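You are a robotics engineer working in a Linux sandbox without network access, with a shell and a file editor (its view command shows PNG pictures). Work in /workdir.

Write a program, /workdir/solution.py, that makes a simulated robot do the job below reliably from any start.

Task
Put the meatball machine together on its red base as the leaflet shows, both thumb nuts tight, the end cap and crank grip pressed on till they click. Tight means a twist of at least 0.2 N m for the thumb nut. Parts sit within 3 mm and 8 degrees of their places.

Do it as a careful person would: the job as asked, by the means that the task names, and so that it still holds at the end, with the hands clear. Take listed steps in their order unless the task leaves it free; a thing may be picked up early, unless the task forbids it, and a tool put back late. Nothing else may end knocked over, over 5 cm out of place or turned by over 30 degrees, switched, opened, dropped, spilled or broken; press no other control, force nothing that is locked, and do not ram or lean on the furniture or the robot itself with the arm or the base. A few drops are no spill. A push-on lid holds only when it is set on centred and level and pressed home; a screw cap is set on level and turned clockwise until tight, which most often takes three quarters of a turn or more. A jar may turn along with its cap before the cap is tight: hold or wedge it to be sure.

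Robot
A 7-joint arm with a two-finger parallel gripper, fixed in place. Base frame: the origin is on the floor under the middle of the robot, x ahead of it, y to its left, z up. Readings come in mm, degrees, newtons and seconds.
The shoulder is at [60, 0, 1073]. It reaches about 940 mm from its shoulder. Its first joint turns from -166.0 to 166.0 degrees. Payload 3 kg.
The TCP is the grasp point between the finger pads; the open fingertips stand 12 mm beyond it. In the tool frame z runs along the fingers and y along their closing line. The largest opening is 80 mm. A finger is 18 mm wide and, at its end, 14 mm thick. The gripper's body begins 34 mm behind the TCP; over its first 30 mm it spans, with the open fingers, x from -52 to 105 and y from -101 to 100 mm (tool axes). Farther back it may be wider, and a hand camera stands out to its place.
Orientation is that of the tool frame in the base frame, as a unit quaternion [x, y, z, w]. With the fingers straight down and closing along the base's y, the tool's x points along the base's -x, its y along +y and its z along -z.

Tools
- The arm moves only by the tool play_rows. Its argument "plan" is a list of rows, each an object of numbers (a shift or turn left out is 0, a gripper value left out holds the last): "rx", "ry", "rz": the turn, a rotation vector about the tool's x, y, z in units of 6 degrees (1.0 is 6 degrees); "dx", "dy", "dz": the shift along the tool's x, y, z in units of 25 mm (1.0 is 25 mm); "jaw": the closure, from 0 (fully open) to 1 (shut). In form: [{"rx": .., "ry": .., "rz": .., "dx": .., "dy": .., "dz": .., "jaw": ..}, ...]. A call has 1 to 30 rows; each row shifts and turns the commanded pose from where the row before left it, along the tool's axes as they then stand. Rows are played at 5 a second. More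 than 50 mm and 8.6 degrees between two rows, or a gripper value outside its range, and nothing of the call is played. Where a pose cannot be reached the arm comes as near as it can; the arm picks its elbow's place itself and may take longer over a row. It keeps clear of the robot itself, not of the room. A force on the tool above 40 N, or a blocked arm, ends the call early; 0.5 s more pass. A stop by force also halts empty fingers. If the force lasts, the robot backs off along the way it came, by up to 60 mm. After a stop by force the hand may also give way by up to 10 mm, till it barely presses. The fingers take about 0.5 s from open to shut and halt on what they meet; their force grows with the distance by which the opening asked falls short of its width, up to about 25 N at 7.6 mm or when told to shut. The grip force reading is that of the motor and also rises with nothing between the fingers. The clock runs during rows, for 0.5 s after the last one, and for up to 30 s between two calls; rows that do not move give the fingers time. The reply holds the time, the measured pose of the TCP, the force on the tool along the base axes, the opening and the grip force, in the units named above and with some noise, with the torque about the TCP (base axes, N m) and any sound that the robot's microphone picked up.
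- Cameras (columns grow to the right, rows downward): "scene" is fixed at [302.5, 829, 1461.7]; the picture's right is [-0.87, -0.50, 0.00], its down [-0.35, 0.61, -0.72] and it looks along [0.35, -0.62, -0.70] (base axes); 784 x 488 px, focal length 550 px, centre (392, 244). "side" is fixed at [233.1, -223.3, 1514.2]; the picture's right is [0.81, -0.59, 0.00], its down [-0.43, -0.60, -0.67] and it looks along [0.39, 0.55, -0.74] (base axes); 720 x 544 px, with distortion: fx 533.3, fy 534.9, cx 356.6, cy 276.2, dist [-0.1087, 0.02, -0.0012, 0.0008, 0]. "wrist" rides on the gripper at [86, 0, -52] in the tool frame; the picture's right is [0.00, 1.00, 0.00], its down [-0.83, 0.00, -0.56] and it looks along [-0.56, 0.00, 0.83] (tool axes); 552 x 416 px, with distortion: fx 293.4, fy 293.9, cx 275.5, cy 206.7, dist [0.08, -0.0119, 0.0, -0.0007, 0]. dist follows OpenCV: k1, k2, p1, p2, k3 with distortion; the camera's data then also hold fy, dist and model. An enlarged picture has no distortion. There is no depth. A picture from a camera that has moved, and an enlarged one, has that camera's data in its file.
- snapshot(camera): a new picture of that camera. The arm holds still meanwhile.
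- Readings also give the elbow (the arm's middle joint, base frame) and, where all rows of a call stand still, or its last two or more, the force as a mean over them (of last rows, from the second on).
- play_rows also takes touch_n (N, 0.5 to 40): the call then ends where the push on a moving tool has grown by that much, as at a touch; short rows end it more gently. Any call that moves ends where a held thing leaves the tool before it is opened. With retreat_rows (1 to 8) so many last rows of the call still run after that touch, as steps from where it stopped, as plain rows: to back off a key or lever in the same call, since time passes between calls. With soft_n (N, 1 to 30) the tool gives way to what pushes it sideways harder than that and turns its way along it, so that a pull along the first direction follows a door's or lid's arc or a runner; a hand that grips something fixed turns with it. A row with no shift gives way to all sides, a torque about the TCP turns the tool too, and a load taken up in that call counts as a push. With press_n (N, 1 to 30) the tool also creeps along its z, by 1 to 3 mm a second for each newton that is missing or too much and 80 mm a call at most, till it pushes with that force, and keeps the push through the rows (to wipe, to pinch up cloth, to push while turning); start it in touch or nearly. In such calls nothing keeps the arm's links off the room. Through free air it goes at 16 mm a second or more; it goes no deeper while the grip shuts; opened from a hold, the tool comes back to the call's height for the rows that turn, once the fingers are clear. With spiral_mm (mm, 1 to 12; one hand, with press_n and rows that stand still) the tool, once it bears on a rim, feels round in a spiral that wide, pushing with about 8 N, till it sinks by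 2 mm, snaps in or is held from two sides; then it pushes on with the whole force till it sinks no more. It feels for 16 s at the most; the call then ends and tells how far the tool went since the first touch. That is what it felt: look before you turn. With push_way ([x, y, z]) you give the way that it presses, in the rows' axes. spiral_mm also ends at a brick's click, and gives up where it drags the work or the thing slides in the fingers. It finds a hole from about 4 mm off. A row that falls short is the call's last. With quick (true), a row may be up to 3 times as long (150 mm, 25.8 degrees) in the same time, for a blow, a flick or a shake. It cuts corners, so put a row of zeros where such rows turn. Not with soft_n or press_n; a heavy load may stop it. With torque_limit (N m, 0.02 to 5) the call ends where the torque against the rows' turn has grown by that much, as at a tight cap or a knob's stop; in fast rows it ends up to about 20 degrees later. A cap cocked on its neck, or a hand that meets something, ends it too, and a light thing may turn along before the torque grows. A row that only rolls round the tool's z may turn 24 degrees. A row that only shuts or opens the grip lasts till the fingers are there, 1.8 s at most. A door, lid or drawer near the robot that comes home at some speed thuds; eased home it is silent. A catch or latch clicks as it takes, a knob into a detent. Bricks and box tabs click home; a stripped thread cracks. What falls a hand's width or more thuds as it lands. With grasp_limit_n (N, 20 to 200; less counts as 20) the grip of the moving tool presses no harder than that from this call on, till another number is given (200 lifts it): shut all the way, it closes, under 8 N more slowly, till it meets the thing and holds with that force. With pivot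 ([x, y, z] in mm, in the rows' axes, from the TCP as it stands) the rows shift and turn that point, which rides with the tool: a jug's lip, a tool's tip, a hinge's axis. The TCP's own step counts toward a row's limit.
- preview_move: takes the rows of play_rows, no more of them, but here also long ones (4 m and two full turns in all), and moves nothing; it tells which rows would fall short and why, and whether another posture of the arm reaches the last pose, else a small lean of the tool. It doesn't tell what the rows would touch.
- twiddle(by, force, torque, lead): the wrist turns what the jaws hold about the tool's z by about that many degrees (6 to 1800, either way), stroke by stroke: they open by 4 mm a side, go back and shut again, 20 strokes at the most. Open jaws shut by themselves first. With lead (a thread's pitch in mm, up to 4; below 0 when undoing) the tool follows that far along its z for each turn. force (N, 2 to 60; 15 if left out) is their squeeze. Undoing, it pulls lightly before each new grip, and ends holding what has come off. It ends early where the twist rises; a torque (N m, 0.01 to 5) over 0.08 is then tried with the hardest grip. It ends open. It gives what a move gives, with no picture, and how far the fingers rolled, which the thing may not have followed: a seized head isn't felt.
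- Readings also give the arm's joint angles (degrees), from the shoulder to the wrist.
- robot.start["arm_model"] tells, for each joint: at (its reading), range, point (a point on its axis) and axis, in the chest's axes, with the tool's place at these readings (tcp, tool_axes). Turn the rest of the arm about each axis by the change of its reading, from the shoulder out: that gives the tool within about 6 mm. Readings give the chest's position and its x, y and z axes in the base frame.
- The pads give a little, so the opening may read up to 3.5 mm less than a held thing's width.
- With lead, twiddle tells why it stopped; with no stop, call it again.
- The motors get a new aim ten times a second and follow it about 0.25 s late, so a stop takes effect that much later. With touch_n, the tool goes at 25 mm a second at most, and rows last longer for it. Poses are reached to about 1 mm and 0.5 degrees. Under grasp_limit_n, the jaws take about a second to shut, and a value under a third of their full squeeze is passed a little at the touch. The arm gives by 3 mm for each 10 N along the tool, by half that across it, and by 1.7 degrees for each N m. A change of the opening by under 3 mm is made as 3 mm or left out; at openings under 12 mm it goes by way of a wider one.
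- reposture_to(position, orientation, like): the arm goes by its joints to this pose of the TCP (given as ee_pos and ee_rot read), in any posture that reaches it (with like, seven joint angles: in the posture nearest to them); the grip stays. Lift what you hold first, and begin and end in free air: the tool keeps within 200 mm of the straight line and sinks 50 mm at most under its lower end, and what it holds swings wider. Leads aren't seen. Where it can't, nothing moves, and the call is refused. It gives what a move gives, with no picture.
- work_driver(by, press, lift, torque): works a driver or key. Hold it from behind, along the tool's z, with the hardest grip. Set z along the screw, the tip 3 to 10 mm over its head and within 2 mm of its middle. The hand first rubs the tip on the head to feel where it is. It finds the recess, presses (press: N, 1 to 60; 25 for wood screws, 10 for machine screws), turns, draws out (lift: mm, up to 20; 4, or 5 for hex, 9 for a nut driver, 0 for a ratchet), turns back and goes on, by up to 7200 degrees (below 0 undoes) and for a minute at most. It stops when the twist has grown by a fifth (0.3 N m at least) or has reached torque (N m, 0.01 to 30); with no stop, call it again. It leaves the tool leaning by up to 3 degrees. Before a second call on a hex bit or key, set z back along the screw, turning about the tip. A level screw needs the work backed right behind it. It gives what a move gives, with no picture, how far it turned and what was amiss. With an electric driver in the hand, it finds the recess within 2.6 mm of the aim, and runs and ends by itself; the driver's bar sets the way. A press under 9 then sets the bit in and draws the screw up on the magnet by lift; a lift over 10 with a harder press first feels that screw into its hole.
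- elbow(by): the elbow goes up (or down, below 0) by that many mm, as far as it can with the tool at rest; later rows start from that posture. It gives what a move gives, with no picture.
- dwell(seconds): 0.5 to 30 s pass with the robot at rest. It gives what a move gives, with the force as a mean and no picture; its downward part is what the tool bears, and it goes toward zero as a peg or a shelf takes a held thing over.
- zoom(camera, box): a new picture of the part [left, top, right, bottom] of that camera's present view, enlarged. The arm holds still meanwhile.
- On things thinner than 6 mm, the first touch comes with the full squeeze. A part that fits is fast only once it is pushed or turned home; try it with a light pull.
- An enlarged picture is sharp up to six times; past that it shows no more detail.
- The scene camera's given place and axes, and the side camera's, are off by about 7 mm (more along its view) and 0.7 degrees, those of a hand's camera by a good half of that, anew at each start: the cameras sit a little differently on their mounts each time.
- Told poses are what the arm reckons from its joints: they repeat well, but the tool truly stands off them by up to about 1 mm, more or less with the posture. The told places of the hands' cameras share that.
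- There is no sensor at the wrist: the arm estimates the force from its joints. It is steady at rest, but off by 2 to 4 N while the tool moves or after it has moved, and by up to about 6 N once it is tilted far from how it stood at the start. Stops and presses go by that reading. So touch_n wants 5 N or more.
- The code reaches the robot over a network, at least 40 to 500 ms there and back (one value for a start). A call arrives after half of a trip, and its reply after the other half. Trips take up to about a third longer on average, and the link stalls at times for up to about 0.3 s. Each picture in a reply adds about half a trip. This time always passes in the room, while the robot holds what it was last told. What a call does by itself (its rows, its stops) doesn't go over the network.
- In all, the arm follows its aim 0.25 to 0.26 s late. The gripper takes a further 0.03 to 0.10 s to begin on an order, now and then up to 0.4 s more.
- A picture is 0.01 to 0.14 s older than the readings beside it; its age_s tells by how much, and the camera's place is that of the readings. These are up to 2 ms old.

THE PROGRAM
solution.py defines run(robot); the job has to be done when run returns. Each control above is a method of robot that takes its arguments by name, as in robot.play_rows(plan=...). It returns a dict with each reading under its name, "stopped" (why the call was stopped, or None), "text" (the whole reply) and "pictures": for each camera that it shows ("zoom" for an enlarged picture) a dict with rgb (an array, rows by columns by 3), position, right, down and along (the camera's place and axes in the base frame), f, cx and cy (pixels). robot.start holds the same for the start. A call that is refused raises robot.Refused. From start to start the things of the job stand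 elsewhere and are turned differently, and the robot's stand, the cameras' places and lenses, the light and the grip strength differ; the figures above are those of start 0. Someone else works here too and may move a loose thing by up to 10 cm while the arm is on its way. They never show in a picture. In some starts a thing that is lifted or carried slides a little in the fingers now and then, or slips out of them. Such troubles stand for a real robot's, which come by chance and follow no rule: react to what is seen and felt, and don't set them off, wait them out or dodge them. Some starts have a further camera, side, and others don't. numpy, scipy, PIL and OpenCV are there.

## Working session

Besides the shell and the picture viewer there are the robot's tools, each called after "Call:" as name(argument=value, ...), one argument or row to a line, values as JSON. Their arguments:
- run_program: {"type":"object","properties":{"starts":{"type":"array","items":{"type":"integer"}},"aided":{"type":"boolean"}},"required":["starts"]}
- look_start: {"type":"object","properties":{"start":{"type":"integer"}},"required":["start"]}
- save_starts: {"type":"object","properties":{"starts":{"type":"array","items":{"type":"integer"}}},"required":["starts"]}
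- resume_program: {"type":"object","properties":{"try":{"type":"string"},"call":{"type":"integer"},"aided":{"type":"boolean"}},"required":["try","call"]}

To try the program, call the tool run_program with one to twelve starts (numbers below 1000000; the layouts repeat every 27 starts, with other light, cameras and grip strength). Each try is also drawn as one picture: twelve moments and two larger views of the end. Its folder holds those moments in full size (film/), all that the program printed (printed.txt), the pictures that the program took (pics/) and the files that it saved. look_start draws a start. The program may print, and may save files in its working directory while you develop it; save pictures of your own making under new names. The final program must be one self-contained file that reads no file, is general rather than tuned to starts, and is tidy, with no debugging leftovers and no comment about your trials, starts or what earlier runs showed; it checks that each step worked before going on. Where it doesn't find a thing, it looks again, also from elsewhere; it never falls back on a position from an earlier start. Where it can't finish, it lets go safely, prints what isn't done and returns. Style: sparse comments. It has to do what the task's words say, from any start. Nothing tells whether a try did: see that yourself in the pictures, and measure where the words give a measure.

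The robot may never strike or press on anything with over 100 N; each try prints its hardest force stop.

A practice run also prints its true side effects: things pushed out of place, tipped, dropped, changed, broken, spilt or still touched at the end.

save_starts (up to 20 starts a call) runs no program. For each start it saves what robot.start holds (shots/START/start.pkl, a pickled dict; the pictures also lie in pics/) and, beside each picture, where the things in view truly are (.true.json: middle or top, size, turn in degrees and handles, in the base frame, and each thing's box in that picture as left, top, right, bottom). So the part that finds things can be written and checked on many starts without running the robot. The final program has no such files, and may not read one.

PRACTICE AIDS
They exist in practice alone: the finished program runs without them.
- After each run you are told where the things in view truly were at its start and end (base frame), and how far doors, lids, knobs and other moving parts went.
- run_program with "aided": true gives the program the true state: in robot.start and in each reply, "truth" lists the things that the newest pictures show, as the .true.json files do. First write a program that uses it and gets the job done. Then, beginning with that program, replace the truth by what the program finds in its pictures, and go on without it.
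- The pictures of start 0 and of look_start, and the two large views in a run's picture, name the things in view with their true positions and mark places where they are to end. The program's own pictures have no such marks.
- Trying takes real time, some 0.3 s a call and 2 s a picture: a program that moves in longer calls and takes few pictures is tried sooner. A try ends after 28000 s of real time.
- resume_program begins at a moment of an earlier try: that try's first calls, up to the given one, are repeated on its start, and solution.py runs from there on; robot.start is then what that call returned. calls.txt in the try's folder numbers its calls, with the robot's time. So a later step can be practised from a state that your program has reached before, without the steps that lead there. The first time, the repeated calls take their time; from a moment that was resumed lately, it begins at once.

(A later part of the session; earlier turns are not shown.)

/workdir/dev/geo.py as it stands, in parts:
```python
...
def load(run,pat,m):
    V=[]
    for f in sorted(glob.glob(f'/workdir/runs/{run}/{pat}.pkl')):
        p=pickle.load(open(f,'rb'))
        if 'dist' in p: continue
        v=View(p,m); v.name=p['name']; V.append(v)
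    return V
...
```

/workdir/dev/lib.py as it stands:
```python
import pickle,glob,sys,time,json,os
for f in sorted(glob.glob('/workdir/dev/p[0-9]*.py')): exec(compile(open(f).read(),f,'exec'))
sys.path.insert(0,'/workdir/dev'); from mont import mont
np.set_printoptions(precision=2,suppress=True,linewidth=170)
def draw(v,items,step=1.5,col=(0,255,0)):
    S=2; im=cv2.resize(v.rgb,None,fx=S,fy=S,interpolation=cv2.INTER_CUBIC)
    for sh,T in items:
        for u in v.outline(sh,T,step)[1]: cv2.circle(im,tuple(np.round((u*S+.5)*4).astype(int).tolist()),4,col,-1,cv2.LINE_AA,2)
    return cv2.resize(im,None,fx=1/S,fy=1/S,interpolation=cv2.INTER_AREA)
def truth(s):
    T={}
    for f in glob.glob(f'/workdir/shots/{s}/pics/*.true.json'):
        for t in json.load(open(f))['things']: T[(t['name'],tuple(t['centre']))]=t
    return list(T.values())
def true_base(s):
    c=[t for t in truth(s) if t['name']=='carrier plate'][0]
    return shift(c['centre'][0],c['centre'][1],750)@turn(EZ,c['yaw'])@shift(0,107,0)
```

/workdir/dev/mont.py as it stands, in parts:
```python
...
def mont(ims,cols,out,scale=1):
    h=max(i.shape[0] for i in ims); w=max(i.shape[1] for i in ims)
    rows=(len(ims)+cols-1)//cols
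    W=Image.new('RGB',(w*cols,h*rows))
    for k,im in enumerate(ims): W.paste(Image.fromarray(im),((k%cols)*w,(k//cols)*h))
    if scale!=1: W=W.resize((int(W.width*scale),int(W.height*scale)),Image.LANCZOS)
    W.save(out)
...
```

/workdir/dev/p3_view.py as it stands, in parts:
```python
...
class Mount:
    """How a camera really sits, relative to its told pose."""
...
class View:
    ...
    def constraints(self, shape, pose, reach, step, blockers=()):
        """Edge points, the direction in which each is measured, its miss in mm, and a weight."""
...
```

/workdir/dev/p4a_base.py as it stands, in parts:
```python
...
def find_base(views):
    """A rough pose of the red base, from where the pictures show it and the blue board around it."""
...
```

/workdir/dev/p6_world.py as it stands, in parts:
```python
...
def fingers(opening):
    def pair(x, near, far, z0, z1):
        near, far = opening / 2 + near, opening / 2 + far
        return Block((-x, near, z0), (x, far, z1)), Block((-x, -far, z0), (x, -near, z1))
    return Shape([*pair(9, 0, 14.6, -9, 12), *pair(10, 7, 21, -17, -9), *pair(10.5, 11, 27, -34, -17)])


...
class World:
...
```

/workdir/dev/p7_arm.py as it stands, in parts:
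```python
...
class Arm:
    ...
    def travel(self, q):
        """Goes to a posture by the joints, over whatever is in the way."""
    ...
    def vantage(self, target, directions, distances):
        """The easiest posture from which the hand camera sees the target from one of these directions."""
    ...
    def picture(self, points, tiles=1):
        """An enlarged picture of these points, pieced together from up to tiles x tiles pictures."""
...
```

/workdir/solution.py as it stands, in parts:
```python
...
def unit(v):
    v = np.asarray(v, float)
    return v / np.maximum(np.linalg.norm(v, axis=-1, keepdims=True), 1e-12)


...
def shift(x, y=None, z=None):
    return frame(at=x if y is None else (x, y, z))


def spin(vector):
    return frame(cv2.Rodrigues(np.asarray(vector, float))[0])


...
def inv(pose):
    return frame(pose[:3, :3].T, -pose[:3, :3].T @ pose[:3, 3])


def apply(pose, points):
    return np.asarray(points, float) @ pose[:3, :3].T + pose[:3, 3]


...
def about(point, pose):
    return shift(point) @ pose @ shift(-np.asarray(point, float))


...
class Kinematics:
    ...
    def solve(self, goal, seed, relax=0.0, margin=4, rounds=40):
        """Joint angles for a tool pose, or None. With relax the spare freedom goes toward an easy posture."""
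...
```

View /workdir/start0/pics/000_scene.png

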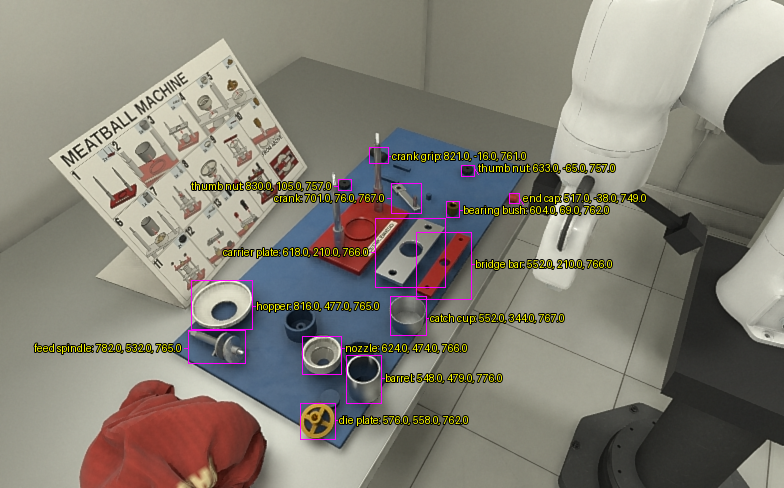

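```bash
cd /workdir/dev; cat > p4b_fit.py <<'EOF'
def weighed(view, shape, pose, reach, blockers):
    step = max(1.0, min(shape.reach / 14, 3.0))
    points, ways, miss, clear = view.constraints(shape, pose, reach, step, blockers)
    return points, ways, miss, clear * step / (1 + (miss / (0.4 * reach)) ** 2) ** 2 / (0.3 + 0.5 * reach ** 2)


def fit(items, views, spread, reaches, blockers=(), axes=None, play=0.5):
    """The move that lays the edges of some shapes, as one body, on those in the pictures.

    spread is the expected error, in degrees about and mm along the axes; each view may be off by play mm."""
    axes = items[0][1] @ shift(items[0][0].middle) if axes is None else axes
    prior = 1 / np.r_[np.radians(spread[:3]), spread[3:], [play] * (3 * len(views))] ** 2
    state, move = np.zeros(len(prior)), np.eye(4)
    for reach in reaches:
        normal, pull = np.diag(prior), -prior * state
        for i, view in enumerate(views):
            own = np.r_[0:6, 6 + 3 * i:9 + 3 * i]
            moved = shift(state[own[6:]]) @ move
            placed = [(shape, moved @ pose) for shape, pose in items]
            for k, (shape, pose) in enumerate(placed):
                points, ways, miss, weight = weighed(view, shape, pose, reach, (*placed[:k], *placed[k + 1:], *blockers))
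                jac = np.c_[np.cross(points - apply(moved, axes[:3, 3]), ways) @ axes[:3, :3], ways @ axes[:3, :3], ways]
                normal[np.ix_(own, own)] += jac.T @ (jac * weight[:, None])
                pull[own] += jac.T @ (weight * miss)
        state += np.linalg.solve(normal, pull)
        move = axes @ shift(state[3:6]) @ spin(state[:3]) @ inv(axes)
    return move


def calibrate(items, views, mount, reaches):
    """Fits the poses of some shapes together with the camera's seat on the hand."""
    poses = [pose for _, pose in items]
    first_view = 6 + 6 * len(items)
    prior = 1 / np.r_[[0.01] * 3, [5] * 3, ([0.1] * 3 + [30] * 3) * len(items), [0.35] * (3 * len(views))] ** 2
    state = np.zeros(len(prior))
    for reach in reaches:
        normal, pull = np.diag(prior), -prior * state
        placed = [(shape, pose) for (shape, _), pose in zip(items, poses)]
        for (i, view), (k, (shape, pose)) in itertools.product(enumerate(views), enumerate(placed)):
            own = np.r_[0:6, 6 + 6 * k:12 + 6 * k, first_view + 3 * i:first_view + 3 * i + 3]
            off = shift(state[own[12:]])
            points, ways, miss, weight = weighed(view, shape, off @ pose, reach, placed[:k] + placed[k + 1:])
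            seen = ways @ view.pose[:3, :3]
            jac = np.c_[-np.cross(apply(inv(view.pose), points), seen), -seen, np.cross(points - pose[:3, 3], ways), ways, ways]
            normal[np.ix_(own, own)] += jac.T @ (jac * weight[:, None])
            pull[own] += jac.T @ (weight * miss)
        step = np.linalg.solve(normal, pull)
        state += step
        mount.fix = mount.fix @ shift(step[3:6]) @ spin(step[:3])
        poses = [shift(d[3:]) @ about(pose[:3, 3], spin(d[:3])) @ pose
                 for pose, d in zip(poses, step[6:first_view].reshape(-1, 6))]
    return poses


def support(shape, pose, views, blockers=(), slack=0.8):
    """How much of a shape's outline the pictures show: as a share, and the length in view in mm."""
    step = max(1.0, min(shape.reach / 14, 3.0))
    found = []
    for view in views:
        _, _, miss, clear = view.constraints(shape, pose, 1.5 * slack, step, blockers)
        found.append(clear / (1 + (miss / slack) ** 4))
    found = np.concatenate(found)
    return found.sum() / max(len(found), 1), len(found) * step


EOF
cat > p8_job.py <<'EOF'
# ---------------------------------------------------------------- the job

class Job:
    def __init__(self, robot):
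        self.arm = Arm(robot)
        self.start = robot.start
        self.world = None

    def station(self, eye, target):
        """Takes the hand camera to about this place over the board, looking at the target."""
        base = self.world.base
        way = base[:3, :3] @ np.subtract(eye, target)
        distance = np.linalg.norm(way)
        inward = unit((self.arm.kinematics.shoulder - apply(base, eye)) * (1, 1, 0))
        for lean in (0, 0.15, 0.3, 0.5):
            q = self.arm.vantage(apply(base, target), [unit(way) + lean * inward], (distance, 0.88 * distance))
            if q is not None:
                self.arm.travel(q)
                return True
        return False
EOF
cat > d_survey.py <<'EOF'

import pickle, time
def run(robot):
    job = Job(robot); arm = job.arm
    t0 = time.time()
    base = find_base([View(p, Mount()) for p in robot.start['pictures'].values()])
    job.world = arm.world = World(base)
    log = []
    def keep(tag, v):
        log.append(dict(tag=tag, rgb=v.rgb, told=v.told, focal=v.focal, centre=v.centre, tool=arm.pose, width=arm.width, q=arm.q))
        print(tag, 't', arm.reading['t'], 'real %.0f' % (time.time() - t0), arm.q, apply(inv(base), v.told[:3, 3]).round(), v.size)
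    area = np.array([(x, y, 0) for x in range(-460, 461, 20) for y in range(-280, 241, 20)], float)
    for i, (eye, target) in enumerate([((-250, -270, 430), (-270, -50, 0)), ((-300, 20, 450), (-250, -30, 0)), ((0, 20, 470), (0, -30, 0)),
                                       ((300, 20, 450), (250, -30, 0)), ((250, -270, 430), (270, -50, 0)), ((0, -290, 430), (0, -40, 0))]):
        if job.station(eye, target):
            keep(f's{i}', arm.picture(apply(base, area), 2))
        else:
            print('no station', i)
    box = np.array(list(itertools.product((-100, 100), (-200, 65), (0, 20)))+[(x, 0, 195) for x in (-70, 70)], float)
    for i, eye in enumerate([(-190, -100, 270), (0, -290, 220), (190, -100, 270), (0, -60, 350)]):
        if job.station(eye, (0, -70, 20)):
            keep(f'c{i}', arm.picture(apply(base, box), 2))
        else:
            print('no station', i)
    pickle.dump(dict(base=base, views=log), open('survey.pkl', 'wb'))
EOF
cat > mk.sh <<'EOF'
#!/bin/bash
cd /workdir/dev; cat p[0-9]*.py "$@" > ../solution.py; python3 -m py_compile ../solution.py && wc -l ../solution.py
EOF
chmod +x mk.sh; ./mk.sh d_survey.py
```

```text
900 ../solution.py
```

Call:
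run_program(
  starts=[0,9],
)

```text
start 0: the program ran to its end; ended at 54 s after 51 calls; force stops 0; side effects: none; picture: runs/006_start0/film.png
truly, at the start (base frame, mm): catch cup middle [552.0, 344.0, 767.0], turned 41.0 degrees; carrier plate middle [618.0, 210.0, 766.0], turned -90.0 degrees; nozzle middle [624.0, 474.0, 766.0], turned 174.0 degrees; die plate middle [576.0, 558.0, 762.0], turned -82.0 degrees; barrel middle [548.0, 479.0, 776.0], turned -151.0 degrees; feed spindle middle [782.0, 532.0, 765.0], turned -119.0 degrees; hopper middle [816.0, 477.0, 765.0], turned 170.0 degrees; bridge bar middle [552.0, 210.0, 766.0], turned -90.0 degrees; bearing bush middle [604.0, 69.0, 762.0], turned -144.0 degrees; crank middle [701.0, 76.0, 767.0], turned 149.0 degrees; thumb nut middle [830.0, 105.0, 757.0], turned -118.0 degrees; thumb nut middle [633.0, -65.0, 757.0], turned 70.0 degrees; end cap middle [517.0, -38.0, 749.0], turned 95.0 degrees; crank grip middle [821.0, -16.0, 761.0], turned 63.0 degrees
truly, at the end (base frame, mm): catch cup middle [552.0, 344.0, 767.0], turned 41.0 degrees; carrier plate middle [618.0, 210.0, 766.0], turned -90.0 degrees; nozzle middle [624.0, 474.0, 766.0], turned 174.0 degrees; die plate middle [576.0, 558.0, 762.0], turned -82.0 degrees; barrel middle [548.0, 479.0, 776.0], turned -151.0 degrees; feed spindle middle [782.0, 532.0, 765.0], turned -119.0 degrees; hopper middle [816.0, 477.0, 765.0], turned 170.0 degrees; bridge bar middle [552.0, 210.0, 766.0], turned -90.0 degrees; bearing bush middle [604.0, 69.0, 762.0], turned -144.0 degrees; crank middle [701.0, 76.0, 767.0], turned 149.0 degrees; thumb nut middle [830.0, 105.0, 757.0], turned -118.0 degrees; thumb nut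 middle [633.0, -65.0, 757.0], turned 70.0 degrees; end cap middle [517.0, -38.0, 749.0], turned 95.0 degrees; crank grip middle [821.0, -16.0, 761.0], turned 63.0 degrees; machine base middle [725.0, 210.0, 844.0], turned -90.0 degrees; blue work board middle [690.0, 210.0, 760.0], turned -90.0 degrees
s0 t 3.6 real 8 [ 44.5  -1.3  -3.3 122.   18.6  34.7  82.3] [-251. -270.  430.] [806 785]
s1 t 11.9 real 16 [  42.8   45.     0.9   47.9  -18.9   77.1 -135.6] [-301.   20.  450.] [1031  721]
s2 t 15.9 real 21 [ 29.3  22.9  -2.2  79.1 -22.1  78.3 -98.8] [ -1.  21. 469.] [1031  787]
s3 t 19.8 real 26 [  5.2  33.3  -2.6  63.3 -17.7  95.1 -78.4] [300.  21. 450.] [794 784]
s4 t 24.8 real 32 [  2.8 -18.7   2.4 133.  -20.9  62.6 -20.9] [ 250. -270.  430.] [788 784]
s5 t 29.0 real 38 [ 26.1 -10.3   1.2 121.4  -6.2  67.1  21. ] [  -0. -291.  430.] [1032  580]
c0 t 34.4 real 45 [ 32.5  57.1  -2.7  42.   -7.9 106.4  68.4] [-191. -101.  270.] [603 779]
c1 t 40.4 real 51 [ 25.7   0.2  -0.8 142.7 -36.2  22.9  48.6] [   0. -290.  220.] [653 780]
c2 t 45.3 real 58 [ -5.6  32.7   5.3  88.3  25.9  82.9 -29.9] [ 190. -100.  269.] [655 781]
c3 t 52.2 real 66 [ 25.4  50.8  -0.7  47.3 -10.1 107.2 -26.3] [ -0. -59. 351.] [794 782]

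start 9: the program ran to its end; ended at 36 s after 51 calls; force stops 0; side effects: none; picture: runs/006_start9/film.png
truly, at the start (base frame, mm): catch cup middle [372.0, 449.0, 765.0], turned 2.0 degrees; carrier plate middle [468.0, 210.0, 766.0], turned -90.0 degrees; nozzle middle [591.0, 502.0, 766.0], turned -85.0 degrees; die plate middle [385.0, 532.0, 759.0], turned 169.0 degrees; barrel middle [508.0, 375.0, 776.0], turned -124.0 degrees; feed spindle middle [540.0, 440.0, 810.0], turned -90.0 degrees; hopper middle [625.0, 380.0, 765.0], turned -90.0 degrees; bridge bar middle [402.0, 210.0, 766.0], turned -90.0 degrees; bearing bush middle [690.0, 175.0, 762.0], turned -89.0 degrees; crank middle [565.0, -21.0, 767.0], turned 72.0 degrees; thumb nut middle [507.0, 85.0, 757.0], turned 52.0 degrees; thumb nut middle [484.0, -13.0, 757.0], turned 135.0 degrees; end cap middle [415.0, -86.0, 758.0], turned 24.0 degrees; crank grip middle [568.0, 50.0, 761.0], turned -10.0 degrees; machine base middle [575.0, 210.0, 844.0], turned -90.0 degrees; blue work board middle [540.0, 210.0, 760.0], turned -90.0 degrees
truly, at the end (base frame, mm): catch cup middle [372.0, 449.0, 765.0], turned 2.0 degrees; carrier plate middle [468.0, 210.0, 766.0], turned -90.0 degrees; nozzle middle [591.0, 502.0, 766.0], turned -85.0 degrees; die plate middle [385.0, 532.0, 759.0], turned 169.0 degrees; barrel middle [508.0, 375.0, 776.0], turned -124.0 degrees; feed spindle middle [540.0, 440.0, 810.0], turned -90.0 degrees; hopper middle [625.0, 380.0, 765.0], turned -90.0 degrees; bridge bar middle [402.0, 210.0, 766.0], turned -90.0 degrees; bearing bush middle [690.0, 175.0, 762.0], turned -89.0 degrees; crank middle [565.0, -21.0, 767.0], turned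 72.0 degrees; thumb nut middle [507.0, 85.0, 757.0], turned 52.0 degrees; thumb nut middle [484.0, -13.0, 757.0], turned 135.0 degrees; end cap middle [415.0, -86.0, 758.0], turned 24.0 degrees; crank grip middle [568.0, 50.0, 761.0], turned -10.0 degrees; machine base middle [575.0, 210.0, 844.0], turned -90.0 degrees; blue work board middle [540.0, 210.0, 760.0], turned -90.0 degrees
s0 t 3.6 real 7 [ 49.3  -5.9   2.4 119.7   6.2  56.4  65.7] [-250. -270.  430.] [760 786]
s1 t 7.1 real 12 [31.4 39.2  1.4 55.4 23.4 92.7 94.2] [-300.   21.  450.] [1010  787]
s2 t 10.3 real 16 [10.6  8.7 -3.6 98.8 26.9 85.6 73.1] [  0.  21. 470.] [933 786]
s3 t 13.0 real 19 [-23.5  13.6   0.2  95.2  24.9  94.7  54.6] [301.  20. 450.] [1030  776]
s4 t 16.3 real 24 [ -6.6 -40.9   0.6 147.5  -2.2  72.3  -4.7] [ 249. -270.  430.] [1030  703]
s5 t 19.4 real 28 [ 34.8 -31.4   2.4 140.3  -5.5  70.5  29.8] [  -0. -291.  430.] [1032  583]
c0 t 22.8 real 33 [36.8 26.7  0.5 93.3 -7.4 87.  78. ] [-190. -100.  269.] [607 781]
c1 t 26.2 real 38 [ 47.4 -10.2   1.5 154.1 -53.4  46.3  48.9] [   1. -291.  219.] [929 782]
c2 t 30.1 real 44 [ -3.    9.7   2.2 122.6  29.4  73.3 -36. ] [ 190. -100.  271.] [655 781]
c3 t 35.5 real 50 [ 29.7  19.9   0.4  97.6  -7.9  88.8 -18.1] [ -0. -60. 350.] [795 781]
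```

```bash
cd /workdir/dev; cat >> lib.py <<'EOF'
def mkview(d,mount):
    T=d['told']
    v=View(dict(rgb=d['rgb'],right=T[:3,0],down=T[:3,1],along=T[:3,2],position=T[:3,3],f=d['focal'][0],fy=d['focal'][1],cx=d['centre'][0],cy=d['centre'][1]),mount)
    v.blockers=[(fingers(round(d['width'])),d['tool'])]; v.tag=d['tag']; v.tool=d['tool']
    return v
EOF
python3 -c "
from lib import *
D=pickle.load(open('/workdir/runs/006_start0/survey.pkl','rb'))
mont([d['rgb'] for d in D['views'][:6]],3,'/tmp/a.png',.62)
"
```

```text
(no output)
```

View /tmp/a.png

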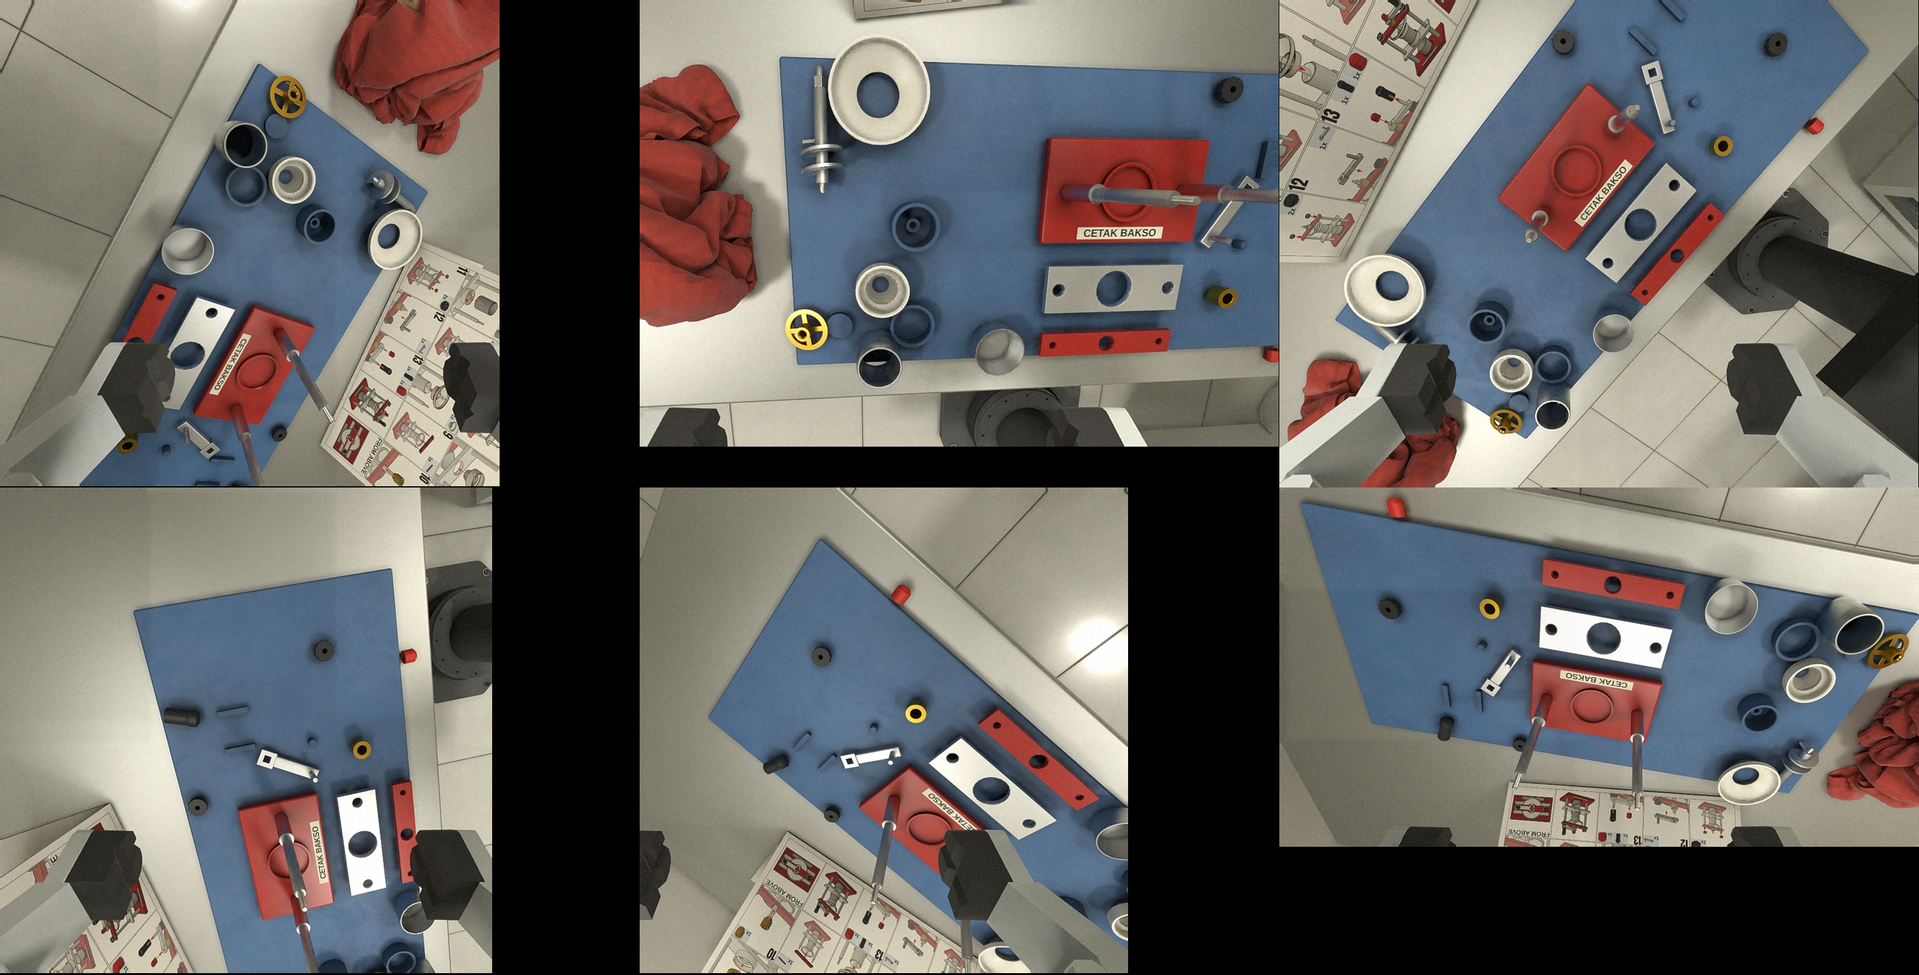

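```bash
cd /workdir/dev; sed -i "/print(tag, 't'/d" d_survey.py; ./mk.sh d_survey.py
```

```text
899 ../solution.py
```

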